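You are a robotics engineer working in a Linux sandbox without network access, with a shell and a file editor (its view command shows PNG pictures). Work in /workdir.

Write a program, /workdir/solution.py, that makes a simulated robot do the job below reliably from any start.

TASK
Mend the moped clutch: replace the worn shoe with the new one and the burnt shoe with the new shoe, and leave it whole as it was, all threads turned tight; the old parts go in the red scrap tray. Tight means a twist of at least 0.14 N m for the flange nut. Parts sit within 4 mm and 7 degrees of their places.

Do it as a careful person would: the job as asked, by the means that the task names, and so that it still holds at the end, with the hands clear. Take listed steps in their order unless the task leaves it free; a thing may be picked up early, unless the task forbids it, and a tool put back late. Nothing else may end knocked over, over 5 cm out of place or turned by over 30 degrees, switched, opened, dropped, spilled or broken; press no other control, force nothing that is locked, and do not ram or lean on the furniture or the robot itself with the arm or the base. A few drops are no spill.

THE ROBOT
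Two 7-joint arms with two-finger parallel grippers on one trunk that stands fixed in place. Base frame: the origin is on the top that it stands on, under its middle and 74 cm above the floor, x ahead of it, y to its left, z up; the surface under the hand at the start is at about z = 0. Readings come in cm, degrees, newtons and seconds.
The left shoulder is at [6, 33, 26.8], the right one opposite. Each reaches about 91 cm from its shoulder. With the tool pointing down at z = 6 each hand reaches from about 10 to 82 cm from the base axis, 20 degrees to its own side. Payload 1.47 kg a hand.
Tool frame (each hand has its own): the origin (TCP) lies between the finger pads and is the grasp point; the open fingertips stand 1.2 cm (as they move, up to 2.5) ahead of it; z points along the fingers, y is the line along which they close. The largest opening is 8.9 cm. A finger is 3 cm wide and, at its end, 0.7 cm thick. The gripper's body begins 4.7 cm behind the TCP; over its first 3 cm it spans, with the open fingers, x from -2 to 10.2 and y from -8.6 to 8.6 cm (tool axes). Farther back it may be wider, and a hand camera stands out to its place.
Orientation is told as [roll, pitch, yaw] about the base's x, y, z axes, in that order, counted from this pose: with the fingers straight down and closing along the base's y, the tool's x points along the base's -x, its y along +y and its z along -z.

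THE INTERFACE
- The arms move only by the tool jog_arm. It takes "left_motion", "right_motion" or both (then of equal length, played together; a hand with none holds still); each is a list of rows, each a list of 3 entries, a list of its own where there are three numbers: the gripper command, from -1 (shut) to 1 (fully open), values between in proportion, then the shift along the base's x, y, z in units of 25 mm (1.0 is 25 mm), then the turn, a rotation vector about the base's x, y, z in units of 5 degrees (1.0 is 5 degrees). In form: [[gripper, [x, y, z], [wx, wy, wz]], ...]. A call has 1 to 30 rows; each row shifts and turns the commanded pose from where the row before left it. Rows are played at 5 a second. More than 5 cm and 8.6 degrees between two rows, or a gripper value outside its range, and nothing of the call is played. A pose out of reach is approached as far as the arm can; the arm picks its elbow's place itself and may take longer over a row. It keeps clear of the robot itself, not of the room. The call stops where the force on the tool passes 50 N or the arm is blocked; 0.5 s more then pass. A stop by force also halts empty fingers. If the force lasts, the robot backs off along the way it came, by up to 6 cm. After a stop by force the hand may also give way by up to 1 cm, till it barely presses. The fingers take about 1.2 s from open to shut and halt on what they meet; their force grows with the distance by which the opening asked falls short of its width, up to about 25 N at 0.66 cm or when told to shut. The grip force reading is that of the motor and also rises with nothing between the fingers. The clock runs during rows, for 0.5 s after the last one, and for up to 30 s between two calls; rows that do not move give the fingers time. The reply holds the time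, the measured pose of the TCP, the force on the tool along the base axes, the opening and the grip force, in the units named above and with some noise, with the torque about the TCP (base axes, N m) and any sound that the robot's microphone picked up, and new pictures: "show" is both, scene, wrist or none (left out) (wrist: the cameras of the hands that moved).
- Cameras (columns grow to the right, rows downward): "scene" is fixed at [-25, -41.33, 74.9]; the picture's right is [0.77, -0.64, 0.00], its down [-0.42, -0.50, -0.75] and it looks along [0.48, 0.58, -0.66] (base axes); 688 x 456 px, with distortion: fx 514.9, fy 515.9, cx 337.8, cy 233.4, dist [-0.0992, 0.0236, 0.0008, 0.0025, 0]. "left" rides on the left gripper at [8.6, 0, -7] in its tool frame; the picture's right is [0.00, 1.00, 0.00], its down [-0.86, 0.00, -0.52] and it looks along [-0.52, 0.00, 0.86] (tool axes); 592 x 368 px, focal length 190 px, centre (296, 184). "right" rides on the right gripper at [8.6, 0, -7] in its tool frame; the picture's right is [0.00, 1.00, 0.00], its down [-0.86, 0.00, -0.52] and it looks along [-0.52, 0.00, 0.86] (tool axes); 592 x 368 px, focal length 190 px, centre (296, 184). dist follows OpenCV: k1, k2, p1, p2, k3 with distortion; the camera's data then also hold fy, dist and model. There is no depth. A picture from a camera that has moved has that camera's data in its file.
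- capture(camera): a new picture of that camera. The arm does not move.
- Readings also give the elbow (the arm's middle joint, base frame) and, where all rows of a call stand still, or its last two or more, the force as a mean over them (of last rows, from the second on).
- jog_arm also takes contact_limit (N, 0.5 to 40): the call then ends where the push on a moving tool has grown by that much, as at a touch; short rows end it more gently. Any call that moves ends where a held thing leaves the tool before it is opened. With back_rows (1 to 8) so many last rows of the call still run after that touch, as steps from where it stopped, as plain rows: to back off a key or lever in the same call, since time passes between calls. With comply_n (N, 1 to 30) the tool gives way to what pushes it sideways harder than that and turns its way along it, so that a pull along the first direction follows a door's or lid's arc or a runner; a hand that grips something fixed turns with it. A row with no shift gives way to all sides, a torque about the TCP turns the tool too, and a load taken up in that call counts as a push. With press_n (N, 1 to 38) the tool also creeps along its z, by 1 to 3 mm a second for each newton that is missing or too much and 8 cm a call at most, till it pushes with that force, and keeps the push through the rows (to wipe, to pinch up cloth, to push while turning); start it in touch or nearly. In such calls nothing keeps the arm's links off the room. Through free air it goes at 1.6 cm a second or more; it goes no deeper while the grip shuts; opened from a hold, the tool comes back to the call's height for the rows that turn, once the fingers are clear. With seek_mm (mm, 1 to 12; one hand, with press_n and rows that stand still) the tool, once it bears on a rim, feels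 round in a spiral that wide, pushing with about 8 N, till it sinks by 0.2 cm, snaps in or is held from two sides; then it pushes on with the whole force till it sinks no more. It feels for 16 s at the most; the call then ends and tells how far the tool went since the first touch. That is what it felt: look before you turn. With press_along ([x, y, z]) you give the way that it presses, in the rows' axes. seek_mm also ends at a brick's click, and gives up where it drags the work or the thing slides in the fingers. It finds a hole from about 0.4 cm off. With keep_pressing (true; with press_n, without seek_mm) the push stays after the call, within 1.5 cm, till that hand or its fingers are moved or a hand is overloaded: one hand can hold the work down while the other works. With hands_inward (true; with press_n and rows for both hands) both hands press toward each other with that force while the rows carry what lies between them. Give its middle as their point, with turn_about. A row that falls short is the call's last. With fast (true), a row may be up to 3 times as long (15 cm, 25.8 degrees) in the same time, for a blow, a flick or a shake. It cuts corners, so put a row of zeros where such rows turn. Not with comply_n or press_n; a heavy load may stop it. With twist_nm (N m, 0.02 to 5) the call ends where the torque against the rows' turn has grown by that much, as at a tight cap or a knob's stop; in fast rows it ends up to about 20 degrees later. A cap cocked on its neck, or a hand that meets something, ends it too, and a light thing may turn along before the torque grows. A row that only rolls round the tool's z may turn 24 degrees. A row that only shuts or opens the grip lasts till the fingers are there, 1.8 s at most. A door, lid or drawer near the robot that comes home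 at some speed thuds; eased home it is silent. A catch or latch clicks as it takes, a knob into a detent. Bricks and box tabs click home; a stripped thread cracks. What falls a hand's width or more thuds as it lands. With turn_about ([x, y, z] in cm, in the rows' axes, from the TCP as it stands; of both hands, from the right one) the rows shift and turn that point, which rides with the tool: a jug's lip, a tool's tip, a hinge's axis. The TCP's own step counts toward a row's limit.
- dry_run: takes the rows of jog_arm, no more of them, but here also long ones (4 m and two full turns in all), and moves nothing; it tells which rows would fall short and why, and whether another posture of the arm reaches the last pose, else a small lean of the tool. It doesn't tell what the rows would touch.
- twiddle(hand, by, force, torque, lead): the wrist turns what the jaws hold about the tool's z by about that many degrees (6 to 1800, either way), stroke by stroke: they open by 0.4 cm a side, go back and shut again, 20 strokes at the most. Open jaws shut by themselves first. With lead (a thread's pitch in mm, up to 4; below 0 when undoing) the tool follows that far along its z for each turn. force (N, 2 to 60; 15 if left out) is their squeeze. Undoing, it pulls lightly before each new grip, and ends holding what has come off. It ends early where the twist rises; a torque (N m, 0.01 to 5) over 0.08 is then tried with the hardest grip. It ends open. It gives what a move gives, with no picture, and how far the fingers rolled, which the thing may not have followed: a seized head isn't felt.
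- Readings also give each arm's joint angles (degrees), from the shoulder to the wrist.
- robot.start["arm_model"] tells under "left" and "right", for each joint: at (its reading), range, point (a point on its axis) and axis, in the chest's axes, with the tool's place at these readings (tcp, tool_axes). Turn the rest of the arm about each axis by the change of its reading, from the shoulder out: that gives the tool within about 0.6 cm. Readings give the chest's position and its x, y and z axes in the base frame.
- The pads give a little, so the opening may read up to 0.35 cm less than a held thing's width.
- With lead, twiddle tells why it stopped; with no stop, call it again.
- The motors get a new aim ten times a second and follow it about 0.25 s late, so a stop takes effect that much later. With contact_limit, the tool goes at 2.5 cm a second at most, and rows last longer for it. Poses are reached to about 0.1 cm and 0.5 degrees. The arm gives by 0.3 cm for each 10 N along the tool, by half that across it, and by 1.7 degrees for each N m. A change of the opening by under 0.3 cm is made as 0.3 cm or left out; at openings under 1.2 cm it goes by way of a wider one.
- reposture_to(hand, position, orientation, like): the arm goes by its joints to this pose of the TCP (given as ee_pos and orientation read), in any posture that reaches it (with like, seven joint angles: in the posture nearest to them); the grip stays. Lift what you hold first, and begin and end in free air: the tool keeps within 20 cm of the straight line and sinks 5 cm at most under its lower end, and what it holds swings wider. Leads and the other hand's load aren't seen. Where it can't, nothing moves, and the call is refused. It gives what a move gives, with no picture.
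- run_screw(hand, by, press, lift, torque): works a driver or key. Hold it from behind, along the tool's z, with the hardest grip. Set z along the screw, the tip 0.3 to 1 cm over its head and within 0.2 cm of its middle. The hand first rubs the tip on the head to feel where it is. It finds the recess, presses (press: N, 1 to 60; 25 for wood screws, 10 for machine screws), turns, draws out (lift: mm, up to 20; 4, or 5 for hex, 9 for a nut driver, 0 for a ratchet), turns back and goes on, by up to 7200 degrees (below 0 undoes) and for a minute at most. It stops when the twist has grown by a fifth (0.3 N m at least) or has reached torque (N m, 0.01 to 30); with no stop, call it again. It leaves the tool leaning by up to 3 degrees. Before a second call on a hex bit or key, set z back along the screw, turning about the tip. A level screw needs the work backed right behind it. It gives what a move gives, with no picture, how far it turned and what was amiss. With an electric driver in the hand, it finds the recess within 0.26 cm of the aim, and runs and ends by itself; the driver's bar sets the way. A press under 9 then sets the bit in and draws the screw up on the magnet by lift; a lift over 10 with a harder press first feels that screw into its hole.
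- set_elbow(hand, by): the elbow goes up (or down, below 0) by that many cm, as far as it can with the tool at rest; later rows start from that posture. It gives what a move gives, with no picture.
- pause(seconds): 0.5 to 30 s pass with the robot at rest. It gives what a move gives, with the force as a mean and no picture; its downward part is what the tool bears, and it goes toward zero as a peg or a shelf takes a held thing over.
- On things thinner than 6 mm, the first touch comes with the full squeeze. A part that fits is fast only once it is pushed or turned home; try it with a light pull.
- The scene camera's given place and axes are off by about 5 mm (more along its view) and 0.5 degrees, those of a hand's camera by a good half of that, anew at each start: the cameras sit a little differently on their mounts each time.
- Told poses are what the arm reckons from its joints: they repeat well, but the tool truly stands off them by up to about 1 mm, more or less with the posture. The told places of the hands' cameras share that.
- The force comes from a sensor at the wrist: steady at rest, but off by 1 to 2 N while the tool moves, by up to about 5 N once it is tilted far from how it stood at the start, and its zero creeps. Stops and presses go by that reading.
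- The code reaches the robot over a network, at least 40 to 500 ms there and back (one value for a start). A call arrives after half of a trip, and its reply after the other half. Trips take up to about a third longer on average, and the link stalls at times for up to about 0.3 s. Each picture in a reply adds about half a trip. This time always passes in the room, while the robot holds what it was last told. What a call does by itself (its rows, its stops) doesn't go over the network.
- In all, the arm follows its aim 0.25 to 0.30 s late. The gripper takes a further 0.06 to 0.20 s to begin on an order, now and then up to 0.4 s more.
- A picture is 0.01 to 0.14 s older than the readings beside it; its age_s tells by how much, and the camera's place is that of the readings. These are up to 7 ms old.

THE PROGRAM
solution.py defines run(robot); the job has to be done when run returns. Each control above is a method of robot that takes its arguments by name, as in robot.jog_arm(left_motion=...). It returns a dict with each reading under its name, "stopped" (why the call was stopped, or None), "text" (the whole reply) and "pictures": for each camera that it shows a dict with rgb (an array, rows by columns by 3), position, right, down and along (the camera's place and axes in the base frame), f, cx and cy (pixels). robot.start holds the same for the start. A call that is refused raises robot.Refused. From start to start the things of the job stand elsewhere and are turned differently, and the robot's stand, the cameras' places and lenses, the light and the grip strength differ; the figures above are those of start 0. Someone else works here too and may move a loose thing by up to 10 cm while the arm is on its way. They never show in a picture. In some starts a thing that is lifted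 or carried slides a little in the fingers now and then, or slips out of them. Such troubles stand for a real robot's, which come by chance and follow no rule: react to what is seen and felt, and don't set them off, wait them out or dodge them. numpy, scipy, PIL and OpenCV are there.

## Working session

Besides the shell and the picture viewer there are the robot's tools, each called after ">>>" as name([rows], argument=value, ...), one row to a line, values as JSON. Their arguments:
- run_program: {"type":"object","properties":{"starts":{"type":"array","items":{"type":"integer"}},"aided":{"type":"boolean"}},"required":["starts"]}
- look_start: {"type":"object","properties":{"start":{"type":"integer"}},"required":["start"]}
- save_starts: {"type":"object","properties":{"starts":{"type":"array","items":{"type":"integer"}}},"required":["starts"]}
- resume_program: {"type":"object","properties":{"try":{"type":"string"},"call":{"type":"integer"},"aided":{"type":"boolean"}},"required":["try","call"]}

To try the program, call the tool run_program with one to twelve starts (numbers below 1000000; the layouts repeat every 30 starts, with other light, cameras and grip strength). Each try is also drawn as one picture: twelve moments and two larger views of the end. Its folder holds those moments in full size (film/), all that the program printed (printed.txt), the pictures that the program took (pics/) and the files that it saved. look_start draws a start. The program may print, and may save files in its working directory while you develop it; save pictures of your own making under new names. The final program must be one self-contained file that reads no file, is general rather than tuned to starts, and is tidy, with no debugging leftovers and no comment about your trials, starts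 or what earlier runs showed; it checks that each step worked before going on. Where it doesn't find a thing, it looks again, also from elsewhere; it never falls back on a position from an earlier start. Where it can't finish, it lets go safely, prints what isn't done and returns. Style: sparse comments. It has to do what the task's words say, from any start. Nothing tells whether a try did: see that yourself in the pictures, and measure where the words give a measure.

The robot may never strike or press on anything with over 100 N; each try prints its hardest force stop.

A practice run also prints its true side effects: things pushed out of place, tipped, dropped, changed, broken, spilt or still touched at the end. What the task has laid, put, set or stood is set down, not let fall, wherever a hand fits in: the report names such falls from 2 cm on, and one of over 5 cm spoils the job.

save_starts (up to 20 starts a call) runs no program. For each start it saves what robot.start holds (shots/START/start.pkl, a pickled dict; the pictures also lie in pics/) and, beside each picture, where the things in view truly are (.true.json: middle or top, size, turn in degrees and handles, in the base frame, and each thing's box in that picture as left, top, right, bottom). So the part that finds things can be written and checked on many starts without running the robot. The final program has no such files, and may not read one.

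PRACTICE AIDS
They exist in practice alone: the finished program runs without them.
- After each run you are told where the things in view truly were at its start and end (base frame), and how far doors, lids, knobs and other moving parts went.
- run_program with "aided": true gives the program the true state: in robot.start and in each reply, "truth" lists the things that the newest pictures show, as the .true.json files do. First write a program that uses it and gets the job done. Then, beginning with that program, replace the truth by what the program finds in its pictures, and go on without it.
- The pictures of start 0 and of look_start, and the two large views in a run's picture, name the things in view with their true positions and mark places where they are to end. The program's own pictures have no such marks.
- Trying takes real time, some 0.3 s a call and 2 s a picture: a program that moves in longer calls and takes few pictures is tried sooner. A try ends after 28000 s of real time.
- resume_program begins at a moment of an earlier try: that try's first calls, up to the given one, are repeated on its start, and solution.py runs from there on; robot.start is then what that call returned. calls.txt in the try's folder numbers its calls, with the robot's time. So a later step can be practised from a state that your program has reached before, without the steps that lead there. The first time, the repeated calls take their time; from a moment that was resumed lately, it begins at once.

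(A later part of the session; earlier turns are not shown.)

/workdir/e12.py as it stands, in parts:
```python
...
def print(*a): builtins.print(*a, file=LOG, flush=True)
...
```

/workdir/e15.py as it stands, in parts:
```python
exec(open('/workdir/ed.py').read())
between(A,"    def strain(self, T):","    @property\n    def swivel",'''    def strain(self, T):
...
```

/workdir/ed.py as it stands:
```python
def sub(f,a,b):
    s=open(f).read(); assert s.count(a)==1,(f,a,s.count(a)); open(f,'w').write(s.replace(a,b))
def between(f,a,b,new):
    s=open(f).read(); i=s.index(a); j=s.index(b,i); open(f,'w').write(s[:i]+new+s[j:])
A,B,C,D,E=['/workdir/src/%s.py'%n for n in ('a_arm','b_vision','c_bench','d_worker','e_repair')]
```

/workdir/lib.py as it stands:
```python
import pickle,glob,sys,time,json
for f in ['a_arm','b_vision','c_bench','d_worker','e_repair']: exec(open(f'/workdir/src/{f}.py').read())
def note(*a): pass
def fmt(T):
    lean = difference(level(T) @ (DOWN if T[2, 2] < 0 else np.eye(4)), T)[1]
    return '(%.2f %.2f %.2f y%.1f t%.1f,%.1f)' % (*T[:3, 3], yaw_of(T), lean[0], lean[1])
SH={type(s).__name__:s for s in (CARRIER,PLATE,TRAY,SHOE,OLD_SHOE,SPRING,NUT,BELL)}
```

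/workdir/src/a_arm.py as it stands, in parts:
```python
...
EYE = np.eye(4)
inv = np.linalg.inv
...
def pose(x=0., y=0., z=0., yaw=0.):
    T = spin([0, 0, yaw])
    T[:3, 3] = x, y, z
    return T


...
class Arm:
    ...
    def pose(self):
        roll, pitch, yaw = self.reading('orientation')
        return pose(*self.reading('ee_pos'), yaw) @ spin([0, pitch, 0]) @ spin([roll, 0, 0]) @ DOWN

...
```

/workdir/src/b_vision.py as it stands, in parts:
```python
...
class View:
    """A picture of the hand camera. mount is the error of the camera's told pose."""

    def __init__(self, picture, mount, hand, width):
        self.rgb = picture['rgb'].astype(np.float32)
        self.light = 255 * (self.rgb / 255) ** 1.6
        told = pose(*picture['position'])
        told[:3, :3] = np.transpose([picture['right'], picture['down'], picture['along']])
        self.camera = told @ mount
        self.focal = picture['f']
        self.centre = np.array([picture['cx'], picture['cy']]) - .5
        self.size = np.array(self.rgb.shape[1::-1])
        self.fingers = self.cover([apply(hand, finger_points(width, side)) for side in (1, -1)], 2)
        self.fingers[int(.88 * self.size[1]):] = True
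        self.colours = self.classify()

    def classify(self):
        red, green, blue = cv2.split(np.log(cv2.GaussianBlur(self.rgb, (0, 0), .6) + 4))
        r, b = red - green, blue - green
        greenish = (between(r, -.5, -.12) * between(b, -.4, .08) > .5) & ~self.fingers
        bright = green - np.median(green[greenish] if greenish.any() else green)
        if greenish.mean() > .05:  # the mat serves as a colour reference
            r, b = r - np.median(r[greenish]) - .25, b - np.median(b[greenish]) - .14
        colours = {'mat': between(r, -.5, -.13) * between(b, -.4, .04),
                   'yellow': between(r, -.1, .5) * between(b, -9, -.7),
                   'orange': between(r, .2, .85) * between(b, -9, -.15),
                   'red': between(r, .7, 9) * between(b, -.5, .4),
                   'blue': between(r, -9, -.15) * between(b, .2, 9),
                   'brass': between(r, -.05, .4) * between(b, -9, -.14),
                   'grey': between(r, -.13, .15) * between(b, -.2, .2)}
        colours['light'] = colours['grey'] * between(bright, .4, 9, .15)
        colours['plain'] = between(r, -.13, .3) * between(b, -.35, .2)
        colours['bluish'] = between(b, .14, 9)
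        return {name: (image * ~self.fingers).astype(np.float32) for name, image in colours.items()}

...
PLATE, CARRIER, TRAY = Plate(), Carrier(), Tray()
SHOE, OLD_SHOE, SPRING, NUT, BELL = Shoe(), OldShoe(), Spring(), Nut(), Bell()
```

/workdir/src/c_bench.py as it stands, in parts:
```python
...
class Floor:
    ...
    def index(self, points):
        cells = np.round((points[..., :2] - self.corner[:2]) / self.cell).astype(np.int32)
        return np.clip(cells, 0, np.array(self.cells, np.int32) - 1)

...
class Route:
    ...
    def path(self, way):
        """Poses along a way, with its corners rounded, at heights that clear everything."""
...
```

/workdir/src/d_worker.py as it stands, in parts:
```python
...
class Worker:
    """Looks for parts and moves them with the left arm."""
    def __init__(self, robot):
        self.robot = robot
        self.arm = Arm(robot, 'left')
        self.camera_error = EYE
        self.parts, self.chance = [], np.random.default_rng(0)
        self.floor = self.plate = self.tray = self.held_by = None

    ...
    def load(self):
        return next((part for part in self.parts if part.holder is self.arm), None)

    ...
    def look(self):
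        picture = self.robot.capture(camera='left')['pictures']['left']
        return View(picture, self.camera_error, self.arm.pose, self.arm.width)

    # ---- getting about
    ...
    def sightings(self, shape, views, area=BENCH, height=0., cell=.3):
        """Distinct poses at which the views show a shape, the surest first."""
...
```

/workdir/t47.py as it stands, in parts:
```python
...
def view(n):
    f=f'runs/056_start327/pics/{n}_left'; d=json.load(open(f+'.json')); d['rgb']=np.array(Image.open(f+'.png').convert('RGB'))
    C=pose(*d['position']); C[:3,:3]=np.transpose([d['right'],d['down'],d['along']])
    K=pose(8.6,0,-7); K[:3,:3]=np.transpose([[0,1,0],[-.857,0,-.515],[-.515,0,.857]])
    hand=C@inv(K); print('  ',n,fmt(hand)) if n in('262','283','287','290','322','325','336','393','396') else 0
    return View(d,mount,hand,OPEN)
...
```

```bash
cd /workdir && cat > q5.py <<'EOF'
import cv2, glob, json, numpy as np, re, os
seen = {}
for d in sorted(glob.glob('runs/*_start*')):
    n = int(d.split('start')[1])
    for f in sorted(glob.glob(d + '/pics/*_left.json'))[:3]:
        p = json.load(open(f))['position']
        if abs(p[0] - 22.3) < 1.5 and abs(p[1] - 18.1) < 1.5 and p[2] > 38: seen[n] = f[:-5] + '.png'
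rows = []
for n, f in sorted(seen.items()):
    rgb = cv2.imread(f)[..., ::-1].astype(np.float32)
    red, green, blue = cv2.split(np.log(cv2.GaussianBlur(rgb, (0, 0), .6) + 4)); r, b = (red - green)[:320], (blue - green)[:320]
    H, xe, ye = np.histogram2d(r.ravel(), b.ravel(), 100, [[-1, 1], [-1, 1]])
    H = cv2.GaussianBlur(H, (0, 0), 1.5); i, j = np.unravel_index(H.argmax(), H.shape)
    m = (abs(r - xe[i] - .01) < .1) & (abs(b - ye[j] - .01) < .1)
    w = np.log(rgb[335:360, 250:340].reshape(-1, 3).mean(0) + 4)
    rows.append((n, np.median(r[m]), np.median(b[m]), m.mean(), np.exp(np.median(green[:320][m])), w[0] - w[1], w[2] - w[1], np.exp(w[1])))
rows = np.array(rows); np.set_printoptions(precision=2, suppress=True, linewidth=150)
print(len(rows)); o = rows[rows[:, 1].argsort()]; print(o[:6]); print(o[-10:]); o = rows[rows[:, 2].argsort()]; print(o[:6]); print(o[-6:])
print(rows.mean(0), rows.std(0), rows.min(0), rows.max(0), sep='\n'); print('mat-white', (rows[:, 1] - rows[:, 5]).mean(), (rows[:, 1] - rows[:, 5]).std(), (rows[:, 2] - rows[:, 6]).mean(), (rows[:, 2] - rows[:, 6]).std())
json.dump(seen, open('lookouts.json', 'w'))
EOF
python q5.py; ls shots 2>/dev/null | wc -l
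```

```text
97
[[327.    -0.3   -0.09   0.5   63.47  -0.05   0.01 179.26]
 [ 20.    -0.3   -0.09   0.57  62.65  -0.07   0.04 139.11]
 [310.    -0.29  -0.09   0.55  78.2   -0.04   0.01 167.76]
 [301.    -0.29  -0.12   0.55  77.05  -0.04   0.02 206.63]
 [519.    -0.28  -0.13   0.59  59.84  -0.03  -0.   170.41]
 [  7.    -0.28  -0.08   0.54  60.16  -0.04   0.05 175.57]]
[[520.    -0.19  -0.16   0.54  88.44   0.06  -0.06 188.8 ]
 [523.    -0.18  -0.21   0.56  57.98   0.05  -0.08 168.57]
 [319.    -0.18  -0.18   0.57  65.28   0.    -0.13 102.68]
 [565.    -0.18  -0.16   0.54  88.35   0.06  -0.05 230.2 ]
 [ 11.    -0.17  -0.19   0.54  72.91   0.07  -0.07 177.35]
 [  4.    -0.17  -0.19   0.58  62.37   0.05  -0.09 139.18]
 [531.    -0.17  -0.18   0.56  64.94  -0.01  -0.08  93.04]
 [302.    -0.17  -0.19   0.58  66.56   0.07  -0.07 177.36]
 [518.    -0.15  -0.2    0.55  75.76   0.09  -0.11 169.46]
 [567.    -0.05  -0.21   0.5   64.79   0.17  -0.08 191.4 ]]
[[409.    -0.2   -0.21   0.57  64.5    0.04  -0.09 141.94]
 [567.    -0.05  -0.21   0.5   64.79   0.17  -0.08 191.4 ]
 [523.    -0.18  -0.21   0.56  57.98   0.05  -0.08 168.57]
 [323.    -0.19  -0.2    0.59  64.94   0.08  -0.18 121.18]
 [518.    -0.15  -0.2    0.55  75.76   0.09  -0.11 169.46]
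 [510.    -0.23  -0.2    0.53  64.77   0.01  -0.05 192.92]]
[[530.    -0.25  -0.1    0.57  61.28  -0.01   0.04 175.61]
 [310.    -0.29  -0.09   0.55  78.2   -0.04   0.01 167.76]
 [327.    -0.3   -0.09   0.5   63.47  -0.05   0.01 179.26]
 [ 20.    -0.3   -0.09   0.57  62.65  -0.07   0.04 139.11]
 [  7.    -0.28  -0.08   0.54  60.16  -0.04   0.05 175.57]
 [566.    -0.25  -0.08   0.59  66.03  -0.     0.02 121.66]]
[359.79  -0.23  -0.15   0.56  67.84   0.    -0.03 162.17]
[185.67   0.04   0.03   0.02   7.49   0.04   0.05  30.62]
[ 1.   -0.3  -0.21  0.5  51.65 -0.1  -0.19 65.83]
[569.    -0.05  -0.08   0.6   92.27   0.17   0.05 230.2 ]
mat-white -0.2322206964197847 0.02026244552180099 -0.11414740872137326 0.028145403616185127
30
```

>>> save_starts(starts=[1000,1001,1002,1003,1004,1005,1006,1007,1008,1009,1010,1011,1012,1013,1014,1015,1016,1017,1018,1019])

```text
shots/1000: start.pkl, pics/000_scene.true.json, pics/000_right.true.json, pics/000_left.true.json
shots/1001: start.pkl, pics/000_scene.true.json, pics/000_right.true.json, pics/000_left.true.json
shots/1002: start.pkl, pics/000_scene.true.json, pics/000_right.true.json, pics/000_left.true.json
shots/1003: start.pkl, pics/000_scene.true.json, pics/000_right.true.json, pics/000_left.true.json
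shots/1004: start.pkl, pics/000_scene.true.json, pics/000_right.true.json, pics/000_left.true.json
shots/1005: start.pkl, pics/000_scene.true.json, pics/000_right.true.json, pics/000_left.true.json
shots/1006: start.pkl, pics/000_scene.true.json, pics/000_right.true.json, pics/000_left.true.json
shots/1007: start.pkl, pics/000_scene.true.json, pics/000_right.true.json, pics/000_left.true.json
shots/1008: start.pkl, pics/000_scene.true.json, pics/000_right.true.json, pics/000_left.true.json
shots/1009: start.pkl, pics/000_scene.true.json, pics/000_right.true.json, pics/000_left.true.json
shots/1010: start.pkl, pics/000_scene.true.json, pics/000_right.true.json, pics/000_left.true.json
shots/1011: start.pkl, pics/000_scene.true.json, pics/000_right.true.json, pics/000_left.true.json
shots/1012: start.pkl, pics/000_scene.true.json, pics/000_right.true.json, pics/000_left.true.json
shots/1013: start.pkl, pics/000_scene.true.json, pics/000_right.true.json, pics/000_left.true.json
shots/1014: start.pkl, pics/000_scene.true.json, pics/000_right.true.json, pics/000_left.true.json
shots/1015: start.pkl, pics/000_scene.true.json, pics/000_right.true.json, pics/000_left.true.json
shots/1016: start.pkl, pics/000_scene.true.json, pics/000_right.true.json, pics/000_left.true.json
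shots/1017: start.pkl, pics/000_scene.true.json, pics/000_right.true.json, pics/000_left.true.json
shots/1018: start.pkl, pics/000_scene.true.json, pics/000_right.true.json, pics/000_left.true.json
shots/1019: start.pkl, pics/000_scene.true.json, pics/000_right.true.json, pics/000_left.true.json
```

>>> save_starts(starts=[1020,1021,1022,1023,1024,1025,1026,1027,1028,1029,1030,1031,1032,1033,1034,1035,1036,1037,1038,1039])

```text
shots/1020: start.pkl, pics/000_scene.true.json, pics/000_right.true.json, pics/000_left.true.json
shots/1021: start.pkl, pics/000_scene.true.json, pics/000_right.true.json, pics/000_left.true.json
shots/1022: start.pkl, pics/000_scene.true.json, pics/000_right.true.json, pics/000_left.true.json
shots/1023: start.pkl, pics/000_scene.true.json, pics/000_right.true.json, pics/000_left.true.json
shots/1024: start.pkl, pics/000_scene.true.json, pics/000_right.true.json, pics/000_left.true.json
shots/1025: start.pkl, pics/000_scene.true.json, pics/000_right.true.json, pics/000_left.true.json
shots/1026: start.pkl, pics/000_scene.true.json, pics/000_right.true.json, pics/000_left.true.json
shots/1027: start.pkl, pics/000_scene.true.json, pics/000_right.true.json, pics/000_left.true.json
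shots/1028: start.pkl, pics/000_scene.true.json, pics/000_right.true.json, pics/000_left.true.json
shots/1029: start.pkl, pics/000_scene.true.json, pics/000_right.true.json, pics/000_left.true.json
shots/1030: start.pkl, pics/000_scene.true.json, pics/000_right.true.json, pics/000_left.true.json
shots/1031: start.pkl, pics/000_scene.true.json, pics/000_right.true.json, pics/000_left.true.json
shots/1032: start.pkl, pics/000_scene.true.json, pics/000_right.true.json, pics/000_left.true.json
shots/1033: start.pkl, pics/000_scene.true.json, pics/000_right.true.json, pics/000_left.true.json
shots/1034: start.pkl, pics/000_scene.true.json, pics/000_right.true.json, pics/000_left.true.json
shots/1035: start.pkl, pics/000_scene.true.json, pics/000_right.true.json, pics/000_left.true.json
shots/1036: start.pkl, pics/000_scene.true.json, pics/000_right.true.json, pics/000_left.true.json
shots/1037: start.pkl, pics/000_scene.true.json, pics/000_right.true.json, pics/000_left.true.json
shots/1038: start.pkl, pics/000_scene.true.json, pics/000_right.true.json, pics/000_left.true.json
shots/1039: start.pkl, pics/000_scene.true.json, pics/000_right.true.json, pics/000_left.true.json
```

>>> save_starts(starts=[1040,1041,1042,1043,1044,1045,1046,1047,1048,1049,1050,1051,1052,1053,1054,1055,1056,1057,1058,1059])

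```text
shots/1040: start.pkl, pics/000_scene.true.json, pics/000_right.true.json, pics/000_left.true.json
shots/1041: start.pkl, pics/000_scene.true.json, pics/000_right.true.json, pics/000_left.true.json
shots/1042: start.pkl, pics/000_scene.true.json, pics/000_right.true.json, pics/000_left.true.json
shots/1043: start.pkl, pics/000_scene.true.json, pics/000_right.true.json, pics/000_left.true.json
shots/1044: start.pkl, pics/000_scene.true.json, pics/000_right.true.json, pics/000_left.true.json
shots/1045: start.pkl, pics/000_scene.true.json, pics/000_right.true.json, pics/000_left.true.json
shots/1046: start.pkl, pics/000_scene.true.json, pics/000_right.true.json, pics/000_left.true.json
shots/1047: start.pkl, pics/000_scene.true.json, pics/000_right.true.json, pics/000_left.true.json
shots/1048: start.pkl, pics/000_scene.true.json, pics/000_right.true.json, pics/000_left.true.json
shots/1049: start.pkl, pics/000_scene.true.json, pics/000_right.true.json, pics/000_left.true.json
shots/1050: start.pkl, pics/000_scene.true.json, pics/000_right.true.json, pics/000_left.true.json
shots/1051: start.pkl, pics/000_scene.true.json, pics/000_right.true.json, pics/000_left.true.json
shots/1052: start.pkl, pics/000_scene.true.json, pics/000_right.true.json, pics/000_left.true.json
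shots/1053: start.pkl, pics/000_scene.true.json, pics/000_right.true.json, pics/000_left.true.json
shots/1054: start.pkl, pics/000_scene.true.json, pics/000_right.true.json, pics/000_left.true.json
shots/1055: start.pkl, pics/000_scene.true.json, pics/000_right.true.json, pics/000_left.true.json
shots/1056: start.pkl, pics/000_scene.true.json, pics/000_right.true.json, pics/000_left.true.json
shots/1057: start.pkl, pics/000_scene.true.json, pics/000_right.true.json, pics/000_left.true.json
shots/1058: start.pkl, pics/000_scene.true.json, pics/000_right.true.json, pics/000_left.true.json
shots/1059: start.pkl, pics/000_scene.true.json, pics/000_right.true.json, pics/000_left.true.json
```

>>> save_starts(starts=[1060,1061,1062,1063,1064,1065,1066,1067,1068,1069,1070,1071,1072,1073,1074,1075,1076,1077,1078,1079])

```text
shots/1060: start.pkl, pics/000_scene.true.json, pics/000_right.true.json, pics/000_left.true.json
shots/1061: start.pkl, pics/000_scene.true.json, pics/000_right.true.json, pics/000_left.true.json
shots/1062: start.pkl, pics/000_scene.true.json, pics/000_right.true.json, pics/000_left.true.json
shots/1063: start.pkl, pics/000_scene.true.json, pics/000_right.true.json, pics/000_left.true.json
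shots/1064: start.pkl, pics/000_scene.true.json, pics/000_right.true.json, pics/000_left.true.json
shots/1065: start.pkl, pics/000_scene.true.json, pics/000_right.true.json, pics/000_left.true.json
shots/1066: start.pkl, pics/000_scene.true.json, pics/000_right.true.json, pics/000_left.true.json
shots/1067: start.pkl, pics/000_scene.true.json, pics/000_right.true.json, pics/000_left.true.json
shots/1068: start.pkl, pics/000_scene.true.json, pics/000_right.true.json, pics/000_left.true.json
shots/1069: start.pkl, pics/000_scene.true.json, pics/000_right.true.json, pics/000_left.true.json
shots/1070: start.pkl, pics/000_scene.true.json, pics/000_right.true.json, pics/000_left.true.json
shots/1071: start.pkl, pics/000_scene.true.json, pics/000_right.true.json, pics/000_left.true.json
shots/1072: start.pkl, pics/000_scene.true.json, pics/000_right.true.json, pics/000_left.true.json
shots/1073: start.pkl, pics/000_scene.true.json, pics/000_right.true.json, pics/000_left.true.json
shots/1074: start.pkl, pics/000_scene.true.json, pics/000_right.true.json, pics/000_left.true.json
shots/1075: start.pkl, pics/000_scene.true.json, pics/000_right.true.json, pics/000_left.true.json
shots/1076: start.pkl, pics/000_scene.true.json, pics/000_right.true.json, pics/000_left.true.json
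shots/1077: start.pkl, pics/000_scene.true.json, pics/000_right.true.json, pics/000_left.true.json
shots/1078: start.pkl, pics/000_scene.true.json, pics/000_right.true.json, pics/000_left.true.json
shots/1079: start.pkl, pics/000_scene.true.json, pics/000_right.true.json, pics/000_left.true.json
```

>>> save_starts(starts=[1080,1081,1082,1083,1084,1085,1086,1087,1088,1089,1090,1091,1092,1093,1094,1095,1096,1097,1098,1099])

```text
shots/1080: start.pkl, pics/000_scene.true.json, pics/000_right.true.json, pics/000_left.true.json
shots/1081: start.pkl, pics/000_scene.true.json, pics/000_right.true.json, pics/000_left.true.json
shots/1082: start.pkl, pics/000_scene.true.json, pics/000_right.true.json, pics/000_left.true.json
shots/1083: start.pkl, pics/000_scene.true.json, pics/000_right.true.json, pics/000_left.true.json
shots/1084: start.pkl, pics/000_scene.true.json, pics/000_right.true.json, pics/000_left.true.json
shots/1085: start.pkl, pics/000_scene.true.json, pics/000_right.true.json, pics/000_left.true.json
shots/1086: start.pkl, pics/000_scene.true.json, pics/000_right.true.json, pics/000_left.true.json
shots/1087: start.pkl, pics/000_scene.true.json, pics/000_right.true.json, pics/000_left.true.json
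shots/1088: start.pkl, pics/000_scene.true.json, pics/000_right.true.json, pics/000_left.true.json
shots/1089: start.pkl, pics/000_scene.true.json, pics/000_right.true.json, pics/000_left.true.json
shots/1090: start.pkl, pics/000_scene.true.json, pics/000_right.true.json, pics/000_left.true.json
shots/1091: start.pkl, pics/000_scene.true.json, pics/000_right.true.json, pics/000_left.true.json
shots/1092: start.pkl, pics/000_scene.true.json, pics/000_right.true.json, pics/000_left.true.json
shots/1093: start.pkl, pics/000_scene.true.json, pics/000_right.true.json, pics/000_left.true.json
shots/1094: start.pkl, pics/000_scene.true.json, pics/000_right.true.json, pics/000_left.true.json
shots/1095: start.pkl, pics/000_scene.true.json, pics/000_right.true.json, pics/000_left.true.json
shots/1096: start.pkl, pics/000_scene.true.json, pics/000_right.true.json, pics/000_left.true.json
shots/1097: start.pkl, pics/000_scene.true.json, pics/000_right.true.json, pics/000_left.true.json
shots/1098: start.pkl, pics/000_scene.true.json, pics/000_right.true.json, pics/000_left.true.json
shots/1099: start.pkl, pics/000_scene.true.json, pics/000_right.true.json, pics/000_left.true.json
```

>>> save_starts(starts=[1100,1101,1102,1103,1104,1105,1106,1107,1108,1109,1110,1111,1112,1113,1114,1115,1116,1117,1118,1119])

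```text
shots/1100: start.pkl, pics/000_scene.true.json, pics/000_right.true.json, pics/000_left.true.json
shots/1101: start.pkl, pics/000_scene.true.json, pics/000_right.true.json, pics/000_left.true.json
shots/1102: start.pkl, pics/000_scene.true.json, pics/000_right.true.json, pics/000_left.true.json
shots/1103: start.pkl, pics/000_scene.true.json, pics/000_right.true.json, pics/000_left.true.json
shots/1104: start.pkl, pics/000_scene.true.json, pics/000_right.true.json, pics/000_left.true.json
shots/1105: start.pkl, pics/000_scene.true.json, pics/000_right.true.json, pics/000_left.true.json
shots/1106: start.pkl, pics/000_scene.true.json, pics/000_right.true.json, pics/000_left.true.json
shots/1107: start.pkl, pics/000_scene.true.json, pics/000_right.true.json, pics/000_left.true.json
shots/1108: start.pkl, pics/000_scene.true.json, pics/000_right.true.json, pics/000_left.true.json
shots/1109: start.pkl, pics/000_scene.true.json, pics/000_right.true.json, pics/000_left.true.json
shots/1110: start.pkl, pics/000_scene.true.json, pics/000_right.true.json, pics/000_left.true.json
shots/1111: start.pkl, pics/000_scene.true.json, pics/000_right.true.json, pics/000_left.true.json
shots/1112: start.pkl, pics/000_scene.true.json, pics/000_right.true.json, pics/000_left.true.json
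shots/1113: start.pkl, pics/000_scene.true.json, pics/000_right.true.json, pics/000_left.true.json
shots/1114: start.pkl, pics/000_scene.true.json, pics/000_right.true.json, pics/000_left.true.json
shots/1115: start.pkl, pics/000_scene.true.json, pics/000_right.true.json, pics/000_left.true.json
shots/1116: start.pkl, pics/000_scene.true.json, pics/000_right.true.json, pics/000_left.true.json
shots/1117: start.pkl, pics/000_scene.true.json, pics/000_right.true.json, pics/000_left.true.json
shots/1118: start.pkl, pics/000_scene.true.json, pics/000_right.true.json, pics/000_left.true.json
shots/1119: start.pkl, pics/000_scene.true.json, pics/000_right.true.json, pics/000_left.true.json
```

```bash
cd /workdir && cat > q6.py <<'EOF'
import cv2, glob, json, numpy as np, re, os
rows = []
files = {int(d.split('/')[1]): d + '/pics/000_left.png' for d in glob.glob('shots/*')}
for d in glob.glob('runs/*_start*'):
    f = d + '/pics/000_left.png'
    if os.path.exists(f) and abs(json.load(open(f[:-3] + 'json'))['position'][2] - 45.8) < 4: files.setdefault(int(d.split('start')[1]), f)
for n, f in sorted(files.items()):
    rgb = cv2.imread(f)[..., ::-1].astype(np.float32)
    red, green, blue = cv2.split(np.log(cv2.GaussianBlur(rgb, (0, 0), .6) + 4)); r, b = (red - green)[:320], (blue - green)[:320]
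    mid = (green[:320] > np.log(30)) & (green[:320] < np.log(140))
    r0, b0 = np.median(r[mid]), np.median(b[mid])
    m = mid & (abs(r - r0) < .1) & (abs(b - b0) < .1)
    g = rgb[:320, :, 1]
    noise = np.median(abs(g - cv2.blur(g, (3, 3)))[m])
    gx = abs(cv2.Sobel(g, -1, 1, 0, ksize=1)); gb = abs(cv2.Sobel(cv2.GaussianBlur(g, (0, 0), 1.5), -1, 1, 0, ksize=1))
    top = gb > np.percentile(gb, 99.5)
    rows.append((n, np.median(r[m]), np.median(b[m]), m.mean(), np.exp(np.median(green[:320][m])), noise, (gx[top].mean() / gb[top].mean()), (rgb.max(2) > 250).mean(), r[m].std()))
rows = np.array(rows); np.set_printoptions(precision=2, suppress=True, linewidth=150)
print(len(rows), 'n r b share bright noise sharp saturated rstd'); print(rows.mean(0), rows.std(0), sep='\n')
for k in (1, 2, 4, 5, 6, 7):
    o = rows[rows[:, k].argsort()]; print(k, 'low', [(int(x[0]), round(float(x[k]), 2)) for x in o[:5]], 'high', [(int(x[0]), round(float(x[k]), 2)) for x in o[-7:]])
EOF
python q6.py
```

```text
186 n r b share bright noise sharp saturated rstd
[766.48  -0.22  -0.14   0.31  71.39   0.92   1.87   0.01   0.04]
[417.19   0.07   0.04   0.11   9.5    0.54   0.19   0.03   0.01]
1 low [(1091, -0.34), (19, -0.33), (1077, -0.31), (1095, -0.31), (1061, -0.31)] high [(1046, -0.01), (1039, -0.01), (16, -0.0), (27, -0.0), (305, 0.0), (1106, 0.02), (1, 0.04)]
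2 low [(1030, -0.22), (1032, -0.22), (567, -0.21), (1025, -0.21), (323, -0.21)] high [(27, -0.07), (1046, -0.06), (1, -0.06), (22, -0.06), (1076, -0.06), (324, -0.03), (1039, -0.03)]
4 low [(1100, 51.84), (1118, 55.1), (323, 55.32), (524, 55.52), (1102, 55.9)] high [(514, 94.83), (1028, 94.84), (6, 96.49), (13, 97.5), (1106, 100.81), (16, 103.7), (27, 106.33)]
5 low [(12, 0.44), (18, 0.44), (21, 0.44), (1047, 0.44), (1055, 0.44)] high [(1104, 2.11), (27, 2.22), (305, 2.33), (1076, 2.56), (1, 3.67), (1106, 3.89), (16, 4.11)]
6 low [(1056, 1.48), (1116, 1.5), (562, 1.53), (1020, 1.53), (305, 1.53)] high [(1036, 2.24), (1076, 2.24), (1054, 2.24), (535, 2.24), (1028, 2.25), (1111, 2.28), (1065, 2.41)]
7 low [(12, 0.0), (19, 0.0), (17, 0.0), (16, 0.0), (23, 0.0)] high [(1000, 0.1), (514, 0.1), (1075, 0.11), (1083, 0.11), (1017, 0.12), (1071, 0.13), (1089, 0.13)]
```

```bash
cd /workdir && python - <<'EOF'
s = open('q6.py').read()
s = s.replace("    r0, b0 = np.median(r[mid]), np.median(b[mid])\n", """    j = json.load(open(f[:-3] + 'json')); R = np.array([j['right'], j['down'], j['along']])
    P = np.array([(x, y, 0) for x in np.arange(-2, 16, .5) for y in np.arange(-24, 26, .5)]); L = (P - j['position']) @ R.T
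    px = np.round(L[:, :2] / L[:, 2:] * j['f'] + [j['cx'], j['cy']]).astype(int); px = px[(px >= 0).all(1) & (px < [592, 320]).all(1)]
    px = px[mid[px[:, 1], px[:, 0]]]
    if len(px) < 50: print('few', n); continue
    r0, b0 = np.median(r[px[:, 1], px[:, 0]]), np.median(b[px[:, 1], px[:, 0]])
""")
open('q6.py', 'w').write(s)
EOF
python q6.py
```

```text
few 1
few 2
few 3
few 4
few 5
few 6
few 7
few 8
few 9
few 10
few 11
few 12
few 14
few 15
few 16
few 17
few 18
few 19
few 20
few 21
few 22
few 23
few 25
few 26
few 27
few 28
few 29
few 300
few 305
few 308
few 317
few 321
few 322
few 326
few 328
few 357
few 410
few 413
few 416
few 510
few 514
few 517
few 524
few 528
few 530
few 531
few 533
few 535
few 560
few 561
few 565
few 567
few 569
few 1000
few 1001
few 1002
few 1004
few 1005
few 1006
few 1007
few 1008
few 1009
few 1011
few 1012
few 1013
few 1014
few 1015
few 1016
few 1017
few 1018
few 1019
few 1020
few 1021
few 1022
few 1023
few 1024
few 1025
few 1026
few 1028
few 1029
few 1030
few 1032
few 1034
few 1035
few 1036
few 1037
few 1038
few 1039
few 1040
few 1041
few 1043
few 1044
few 1045
few 1046
few 1047
few 1048
few 1049
few 1050
few 1051
few 1052
few 1053
few 1055
few 1056
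few 1057
few 1058
few 1059
few 1060
few 1061
few 1062
few 1064
few 1065
few 1066
few 1067
few 1069
few 1070
few 1071
few 1074
few 1075
few 1076
few 1077
few 1078
few 1079
few 1080
few 1081
few 1083
few 1084
few 1085
few 1086
few 1087
few 1088
few 1089
few 1090
few 1091
few 1092
few 1093
few 1094
few 1095
few 1096
few 1097
few 1098
few 1099
few 1100
few 1101
few 1103
few 1104
few 1105
few 1106
few 1107
few 1109
few 1110
few 1111
few 1112
few 1114
few 1115
few 1116
few 1117
few 1119
29 n r b share bright noise sharp saturated rstd
[702.07  -0.12  -0.12   0.29  80.69   2.28   1.84   0.01   0.03]
[418.04   0.13   0.05   0.15  17.73   1.88   0.19   0.02   0.  ]
1 low [(519, -0.29), (1118, -0.28), (394, -0.27), (1003, -0.26), (13, -0.26)] high [(24, -0.0), (0, 0.01), (562, 0.02), (1042, 0.02), (1072, 0.03), (302, 0.09), (1027, 0.12)]
2 low [(323, -0.21), (1031, -0.2), (319, -0.18), (1054, -0.18), (1027, -0.18)] high [(324, -0.06), (1042, -0.05), (1102, -0.05), (24, -0.05), (0, -0.05), (1082, -0.03), (1068, 0.01)]
4 low [(323, 54.71), (1118, 54.84), (519, 57.26), (325, 60.53), (394, 61.55)] high [(1113, 98.69), (1082, 100.88), (1027, 100.88), (1042, 101.82), (562, 102.29), (1102, 107.86), (1072, 109.9)]
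5 low [(1108, 0.44), (1073, 0.44), (394, 0.56), (319, 0.67), (1031, 0.67)] high [(24, 4.33), (324, 4.44), (1113, 4.56), (1082, 4.56), (1010, 5.33), (302, 6.0), (1068, 6.67)]
6 low [(562, 1.53), (394, 1.56), (131, 1.56), (1003, 1.57), (1073, 1.63)] high [(1113, 1.97), (1033, 1.98), (24, 2.08), (1063, 2.1), (1068, 2.15), (302, 2.19), (1054, 2.24)]
7 low [(323, 0.0), (519, 0.0), (394, 0.0), (325, 0.0), (1118, 0.0)] high [(319, 0.0), (1054, 0.01), (1068, 0.01), (1031, 0.01), (302, 0.02), (1010, 0.09), (13, 0.09)]
```

```bash
cd /workdir && python - <<'EOF'
import re
s = open('q6.py').read()
a = s.index("    j = json.load(open(f[:-3] + 'json')); R"); b = s.index("    m = mid &")
s = s[:a] + """    H, xe, ye = np.histogram2d(r[mid], b[mid], 100, [[-1, 1], [-1, 1]]); H = cv2.GaussianBlur(H, (0, 0), 1.5)
    peaks = np.argwhere((H == cv2.dilate(H, np.ones((5, 5)))) & (H > .15 * H.max())); peaks = peaks[ye[peaks[:, 1]] < .05]
    i, j = peaks[0]; r0, b0 = xe[i] + .01, ye[j] + .01
""" + s[b:]
open('q6.py', 'w').write(s)
EOF
python q6.py
```

```text
186 n r b share bright noise sharp saturated rstd
[766.48  -0.24  -0.15   0.36  69.7    0.78   1.87   0.01   0.03]
[417.19   0.04   0.03   0.04   8.21   0.27   0.19   0.03   0.  ]
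1 low [(1091, -0.35), (19, -0.35), (1077, -0.32), (1095, -0.31), (1102, -0.31)] high [(11, -0.17), (1109, -0.17), (531, -0.17), (1084, -0.17), (1027, -0.16), (1079, -0.15), (567, -0.05)]
2 low [(1027, -0.23), (1030, -0.22), (1032, -0.22), (567, -0.21), (1025, -0.21)] high [(20, -0.09), (7, -0.09), (1040, -0.09), (19, -0.08), (1077, -0.08), (1068, -0.07), (22, -0.06)]
4 low [(323, 54.67), (1118, 54.94), (17, 55.0), (524, 55.19), (1091, 55.93)] high [(8, 87.0), (326, 91.81), (1071, 92.66), (1028, 94.87), (514, 95.49), (6, 95.51), (13, 98.02)]
5 low [(12, 0.44), (21, 0.44), (20, 0.44), (18, 0.44), (531, 0.44)] high [(1011, 1.33), (317, 1.33), (561, 1.33), (1090, 1.33), (1101, 1.33), (4, 1.33), (9, 1.44)]
6 low [(1056, 1.48), (1116, 1.5), (562, 1.53), (1020, 1.53), (305, 1.53)] high [(1036, 2.24), (1076, 2.24), (1054, 2.24), (535, 2.24), (1028, 2.25), (1111, 2.28), (1065, 2.41)]
7 low [(12, 0.0), (19, 0.0), (17, 0.0), (16, 0.0), (23, 0.0)] high [(1000, 0.1), (514, 0.1), (1075, 0.11), (1083, 0.11), (1017, 0.12), (1071, 0.13), (1089, 0.13)]
```

```bash
cd /workdir && python - <<'EOF'
exec(open('/workdir/ed.py').read())
sub(B, '''    """A picture of the hand camera. mount is the error of the camera's told pose."""

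    def __init__(self, picture, mount, hand, width):''', '''    """A picture of the hand camera. mount is the error of the camera's told pose, mat the hue of the mat if known."""

    def __init__(self, picture, mount, hand, width, mat=None):''')
sub(B, '''        self.colours = self.classify()

    def classify(self):
        red, green, blue = cv2.split(np.log(cv2.GaussianBlur(self.rgb, (0, 0), .6) + 4))
        r, b = red - green, blue - green
        greenish = (between(r, -.5, -.12) * between(b, -.4, .08) > .5) & ~self.fingers
        bright = green - np.median(green[greenish] if greenish.any() else green)
        if greenish.mean() > .05:  # the mat serves as a colour reference
            r, b = r - np.median(r[greenish]) - .25, b - np.median(b[greenish]) - .14
        colours =''', '''        self.mat, shades = self.balance(mat)
        self.colours = self.classify(*cv2.split(shades))

    def balance(self, mat):
        """The mat's hue, and the logarithms of the pixels with the mat as a reference for colour and brightness."""
        shades = np.log(cv2.GaussianBlur(self.rgb, (0, 0), .6) + 4)
        hues, green = shades - shades[..., 1:2], shades[..., 1]
        mat = np.percentile(hues[~self.fingers], 30, axis=0) if mat is None else mat
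        greenish = (abs(hues - mat + [.08, 0, 0]) < [.19, 1, .24]).all(2) & ~self.fingers
        mat = np.median(hues[greenish], 0) if greenish.mean() > .05 else mat
        cast, usual = mat + [.25, 0, .14], np.median(green[greenish] if greenish.any() else green)
        return mat, np.minimum(shades - cast, np.log(259) - cast.max()) - usual

    def classify(self, red, green, blue):
        r, b = red - green, blue - green
        colours =''')
sub(B, "between(bright, .4, 9, .15)", "between(green, .4, 9, .15)")
sub(D, '''        return View(picture, self.camera_error, self.arm.pose, self.arm.width)
''', '''        view = View(picture, self.camera_error, self.arm.pose, self.arm.width, self.mat)
        self.mat = view.mat if self.mat is None else self.mat
        return view
''')
sub(D, "self.floor = self.plate = self.tray = self.held_by = None", "self.floor = self.plate = self.tray = self.held_by = self.mat = None")
EOF
cat > q7.py <<'EOF'
exec(open('/workdir/lib.py').read())
import os
from multiprocessing import Pool
NewView = View
ns = {}
for f in ['a_arm', 'b_vision']: exec(open(f'/workdir/old/src_v13/{f}.py').read(), ns)
def load(f, cls, *mat, gain=(1, 1, 1)):
    j = json.load(open(f[:-4] + '.json')); j['rgb'] = np.clip(cv2.imread(f)[..., ::-1] * np.array(gain), 0, 255).astype(np.uint8)
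    cam = pose(*j['position']); cam[:3, :3] = np.transpose([j['right'], j['down'], j['along']])
    mount = pose(8.6, 0, -7); mount[:3, :3] = np.transpose([[0, 1, 0], [-.86, 0, -.52], [-.52, 0, .86]])
    return cls(j, EYE, cam @ inv(mount), 8.87, *mat)
def compare(item):
    n, f = item
    fs = [g for g in sorted(glob.glob(os.path.dirname(f) + '/*_left.png')) if g >= f]
    mat = load(f, NewView).mat; worst = {}
    for g in fs[:5] + fs[5::6]:
        a, b = load(g, ns['View']), load(g, NewView, mat)
        for k in a.colours: worst[k] = max(worst.get(k, 0), float((abs(a.colours[k] - b.colours[k]) > .4).mean()))
        worst['drift'] = max(worst.get('drift', 0), float(abs(b.mat - mat).max()))
    return n, mat, worst
if __name__ == '__main__':
    seen = json.load(open('lookouts.json'))
    with Pool(4) as p: res = p.map(compare, list(seen.items()))
    print(np.array([m for _, m, _ in res]).mean(0), np.array([m for _, m, _ in res]).std(0))
    for k in res[0][2]: print(k, [(n, round(w[k], 4)) for n, _, w in sorted(res, key=lambda r: -r[2][k])[:5]])
EOF
nproc; time OMP_NUM_THREADS=1 python q7.py
```

```text
2
[-0.23190482  0.         -0.14618978] [0.03585919 0.         0.03005374]
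mat [('567', 0.4569), ('125', 0), ('131', 0), ('16', 0), ('2', 0)]
yellow [('567', 0.0027), ('125', 0), ('131', 0), ('16', 0), ('2', 0)]
orange [('567', 0.0839), ('125', 0), ('131', 0), ('16', 0), ('2', 0)]
red [('567', 0.0047), ('125', 0), ('131', 0), ('16', 0), ('2', 0)]
blue [('567', 0.0017), ('125', 0), ('131', 0), ('16', 0), ('2', 0)]
brass [('567', 0.3631), ('326', 0.001), ('565', 0.0002), ('520', 0.0001), ('4', 0.0001)]
grey [('567', 0.5106), ('326', 0.0003), ('565', 0.0001), ('521', 0.0001), ('4', 0.0001)]
light [('567', 0.4223), ('326', 0.0003), ('565', 0.0001), ('521', 0.0001), ('4', 0.0001)]
plain [('567', 0.4939), ('326', 0.0002), ('4', 0.0), ('529', 0.0), ('125', 0)]
bluish [('567', 0.0111), ('326', 0.0), ('125', 0), ('131', 0), ('16', 0)]
drift [('308', 0.0357), ('520', 0.0338), ('537', 0.0321), ('565', 0.0319), ('535', 0.0319)]
real	0m52.522s
user	1m39.864s
sys	0m1.496s
```

```bash
cd /workdir && cat > q8.py <<'EOF'
exec(open('/workdir/q7.py').read().split("def compare")[0])
def survey(item):
    n, gain = item
    f = json.load(open('lookouts.json'))[str(n)]
    fs = [g for g in sorted(glob.glob(os.path.dirname(f) + '/*_left.png')) if g >= f][:5]
    mat = load(f, NewView, gain=gain).mat
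    views = [load(g, NewView, mat, gain=gain) for g in fs]
    w = Worker.__new__(Worker)
    found = [w.sightings(s, views, cell=.4) for s in (PLATE, TRAY, SHOE)]
    return n, gain, mat.round(2), [len(x) for x in found], [np.round(T[:2, 3], 1).tolist() for x, k in zip(found, (1, 1, 2)) for T in x[:k]]
if __name__ == '__main__':
    items = [(567, (1, 1, 1))] + [(n, g) for n in (537, 565) for g in [(1, 1, 1), (1.3, 1, .85), (.78, 1, 1.25), (.85, 1, .8), (1.2, 1, 1.25), (.55,) * 3, (1.6,) * 3]]
    with Pool(2) as p:
        for r in p.imap(survey, items): print(*r)
EOF
time OMP_NUM_THREADS=1 python q8.py
```

```text
567 (1, 1, 1) [-0.05  0.   -0.21] [1, 1, 2] [[14.2, 3.2], [15.2, -16.1], [13.8, 20.6], [25.9, 0.0]]
537 (1, 1, 1) [-0.22  0.   -0.18] [1, 1, 2] [[14.6, 2.9], [15.6, -16.5], [14.1, 20.4], [26.3, -0.2]]
537 (1.3, 1, 0.85) [ 0.02  0.   -0.34] [1, 1, 2] [[14.6, 2.9], [15.6, -16.5], [14.1, 20.4], [26.3, -0.2]]
537 (0.78, 1, 1.25) [-0.46  0.    0.02] [1, 1, 2] [[14.6, 2.9], [15.6, -16.4], [26.3, -0.2], [14.0, 20.5]]
537 (0.85, 1, 0.8) [-0.38  0.   -0.4 ] [1, 1, 2] [[14.6, 2.9], [15.6, -16.5], [14.2, 20.4], [26.3, -0.2]]
537 (1.2, 1, 1.25) [-0.05  0.    0.02] [1, 1, 2] [[14.6, 2.9], [15.6, -16.5], [14.1, 20.4], [26.3, -0.2]]
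537 (0.55, 0.55, 0.55) [-0.21  0.   -0.18] [1, 1, 2] [[14.6, 2.9], [15.6, -16.5], [14.1, 20.4], [26.3, -0.2]]
537 (1.6, 1.6, 1.6) [-0.23  0.   -0.19] [1, 1, 2] [[14.6, 2.9], [15.6, -16.5], [14.1, 20.4], [26.3, -0.2]]
565 (1, 1, 1) [-0.18  0.   -0.16] [1, 1, 2] [[29.5, -6.7], [30.5, -26.1], [33.9, 17.9], [16.7, 17.1]]
565 (1.3, 1, 0.85) [ 0.06  0.   -0.31] [1, 1, 2] [[29.5, -6.7], [30.5, -26.1], [33.9, 17.9], [16.7, 17.1]]
565 (0.78, 1, 1.25) [-0.42  0.    0.05] [1, 1, 2] [[29.5, -6.7], [30.6, -26.1], [16.7, 17.1], [34.2, 18.6]]
565 (0.85, 1, 0.8) [-0.34  0.   -0.37] [1, 1, 2] [[29.5, -6.7], [30.5, -26.1], [33.9, 17.9], [16.7, 17.1]]
565 (1.2, 1, 1.25) [-0.01  0.    0.05] [1, 1, 2] [[29.5, -6.6], [30.5, -26.1], [33.9, 17.9], [16.7, 17.1]]
565 (0.55, 0.55, 0.55) [-0.18  0.   -0.15] [1, 1, 2] [[29.5, -6.7], [30.5, -26.1], [33.9, 17.9], [16.7, 17.1]]
565 (1.6, 1.6, 1.6) [-0.19  0.   -0.16] [1, 1, 2] [[29.5, -6.7], [30.5, -26.1], [34.2, 18.6], [16.7, 17.0]]
real	1m3.464s
user	1m57.305s
sys	0m0.423s
```

```bash
cd /workdir && cat runs/082_start563/printed.txt; sed -n 205,245p runs/082_start563/calls.txt | tr '\n' ';'; echo; awk '{d=$2-p; if (d>9) print $1,$2,$4,d; p=$2}' runs/082_start563/calls.txt | tr '\n' ';'; grep -c . runs/082_start563/calls.txt; ls runs/082_start563/pics | grep left.png | tr '\n' ' '
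```

```text
The clutch has both new shoes, its nut is tight, and the old shoes are in the tray.
205 503.9 s capture;206 504.4 s dry_run;207 507.5 s jog_arm;208 507.7 s capture;209 508.2 s dry_run;210 511.1 s jog_arm;211 511.4 s capture;212 519.5 s dry_run;213 520.9 s jog_arm;214 522.5 s reposture_to;215 524.0 s reposture_to;216 524.4 s dry_run;217 527.3 s jog_arm;218 527.5 s capture;219 530.0 s jog_arm;220 532.4 s jog_arm;221 533.5 s jog_arm;222 535.4 s jog_arm;223 535.7 s dry_run;224 536.8 s jog_arm;225 537.1 s capture;226 539.5 s jog_arm;227 543.6 s jog_arm;228 545.4 s jog_arm;229 545.9 s dry_run;230 549.8 s jog_arm;231 550.0 s capture;232 552.0 s jog_arm;233 554.6 s jog_arm;234 556.1 s jog_arm;235 557.8 s jog_arm;236 558.0 s capture;237 558.5 s dry_run;238 562.0 s jog_arm;239 562.3 s capture;240 562.8 s dry_run;241 565.9 s jog_arm;242 566.1 s capture;243 566.6 s dry_run;244 570.7 s jog_arm;245 570.9 s capture;
42 116.9 twiddle 51.9;44 174.1 twiddle 51.8;46 228.6 twiddle 49.1;364 817.9 twiddle 40.8;366 865.0 twiddle 41.8;368 912.0 twiddle 41.7;370 929.8 twiddle 12.4;373
000_left.png 009_left.png 013_left.png 017_left.png 020_left.png 024_left.png 028_left.png 037_left.png 040_left.png 044_left.png 048_left.png 070_left.png 085_left.png 100_left.png 114_left.png 117_left.png 128_left.png 136_left.png 141_left.png 145_left.png 148_left.png 151_left.png 159_left.png 166_left.png 176_left.png 179_left.png 195_left.png 198_left.png 201_left.png 213_left.png 225_left.png 232_left.png 235_left.png 238_left.png 246_left.png 253_left.png 260_left.png 265_left.png 268_left.png 271_left.png 274_left.png 287_left.png 293_left.png 302_left.png 314_left.png 317_left.png 320_left.png 326_left.png 333_left.png 336_left.png 340_left.png 346_left.png 352_left.png 359_left.png 362_left.png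 366_left.png 372_left.png 380_left.png 383_left.png 387_left.png 393_left.png 
```

```bash
cd /workdir && sed -n 160,232p runs/082_start563/calls.txt | sed 's/ s / /; s/_arm//; s/_run//; s/ture//' | tr '\n' ';'; echo; ls runs/082_start563/ runs/082_start563/film; python - <<'EOF'
import cv2, json, numpy as np
ns = ['166', '176', '179', '195', '198', '201', '213', '225', '232', '235', '238', '246']
ims = []
for n in ns:
    im = cv2.imread(f'/workdir/runs/082_start563/pics/{n}_left.png'); j = json.load(open(f'/workdir/runs/082_start563/pics/{n}_left.json'))
    cv2.putText(im, n + str(j['position']), (5, 20), 0, .6, (0, 255, 255), 2); ims.append(im)
cv2.imwrite('/workdir/v/s563.png', np.vstack([np.hstack(ims[i:i+3]) for i in range(0, 12, 3)]))
EOF
```

```text
160 437.2 jog;161 438.2 jog;162 439.2 jog;163 440.2 jog;164 441.1 jog;165 442.0 jog;166 444.0 jog;167 445.5 jog;168 445.9 dry;169 449.5 jog;170 449.7 cap;171 450.2 dry;172 453.3 jog;173 453.5 cap;174 453.9 dry;175 455.5 jog;176 455.6 cap;177 457.9 jog;178 460.8 jog;179 462.6 jog;180 466.7 jog;181 468.0 jog;182 468.9 jog;183 470.5 jog;184 472.0 jog;185 472.6 dry;186 478.4 jog;187 478.6 cap;188 480.8 jog;189 485.0 jog;190 486.8 jog;191 489.1 jog;192 489.7 dry;193 491.5 jog;194 492.6 jog;195 494.5 jog;196 494.8 dry;197 496.2 jog;198 496.3 cap;199 496.7 dry;200 497.7 jog;201 499.0 repos_to;202 500.4 repos_to;203 500.8 dry;204 503.7 jog;205 503.9 cap;206 504.4 dry;207 507.5 jog;208 507.7 cap;209 508.2 dry;210 511.1 jog;211 511.4 cap;212 519.5 dry;213 520.9 jog;214 522.5 repos_to;215 524.0 repos_to;216 524.4 dry;217 527.3 jog;218 527.5 cap;219 530.0 jog;220 532.4 jog;221 533.5 jog;222 535.4 jog;223 535.7 dry;224 536.8 jog;225 537.1 cap;226 539.5 jog;227 543.6 jog;228 545.4 jog;229 545.9 dry;230 549.8 jog;231 550.0 cap;232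 552.0 jog;
runs/082_start563/:
calls.txt
film
film.png
pics
printed.txt
solution.py

runs/082_start563/film:
00_0s.png
01_25s.png
02_45s.png
03_117s.png
04_242s.png
05_301s.png
06_353s.png
07_437s.png
08_519s.png
09_646s.png
10_758s.png
11_935s.png
```

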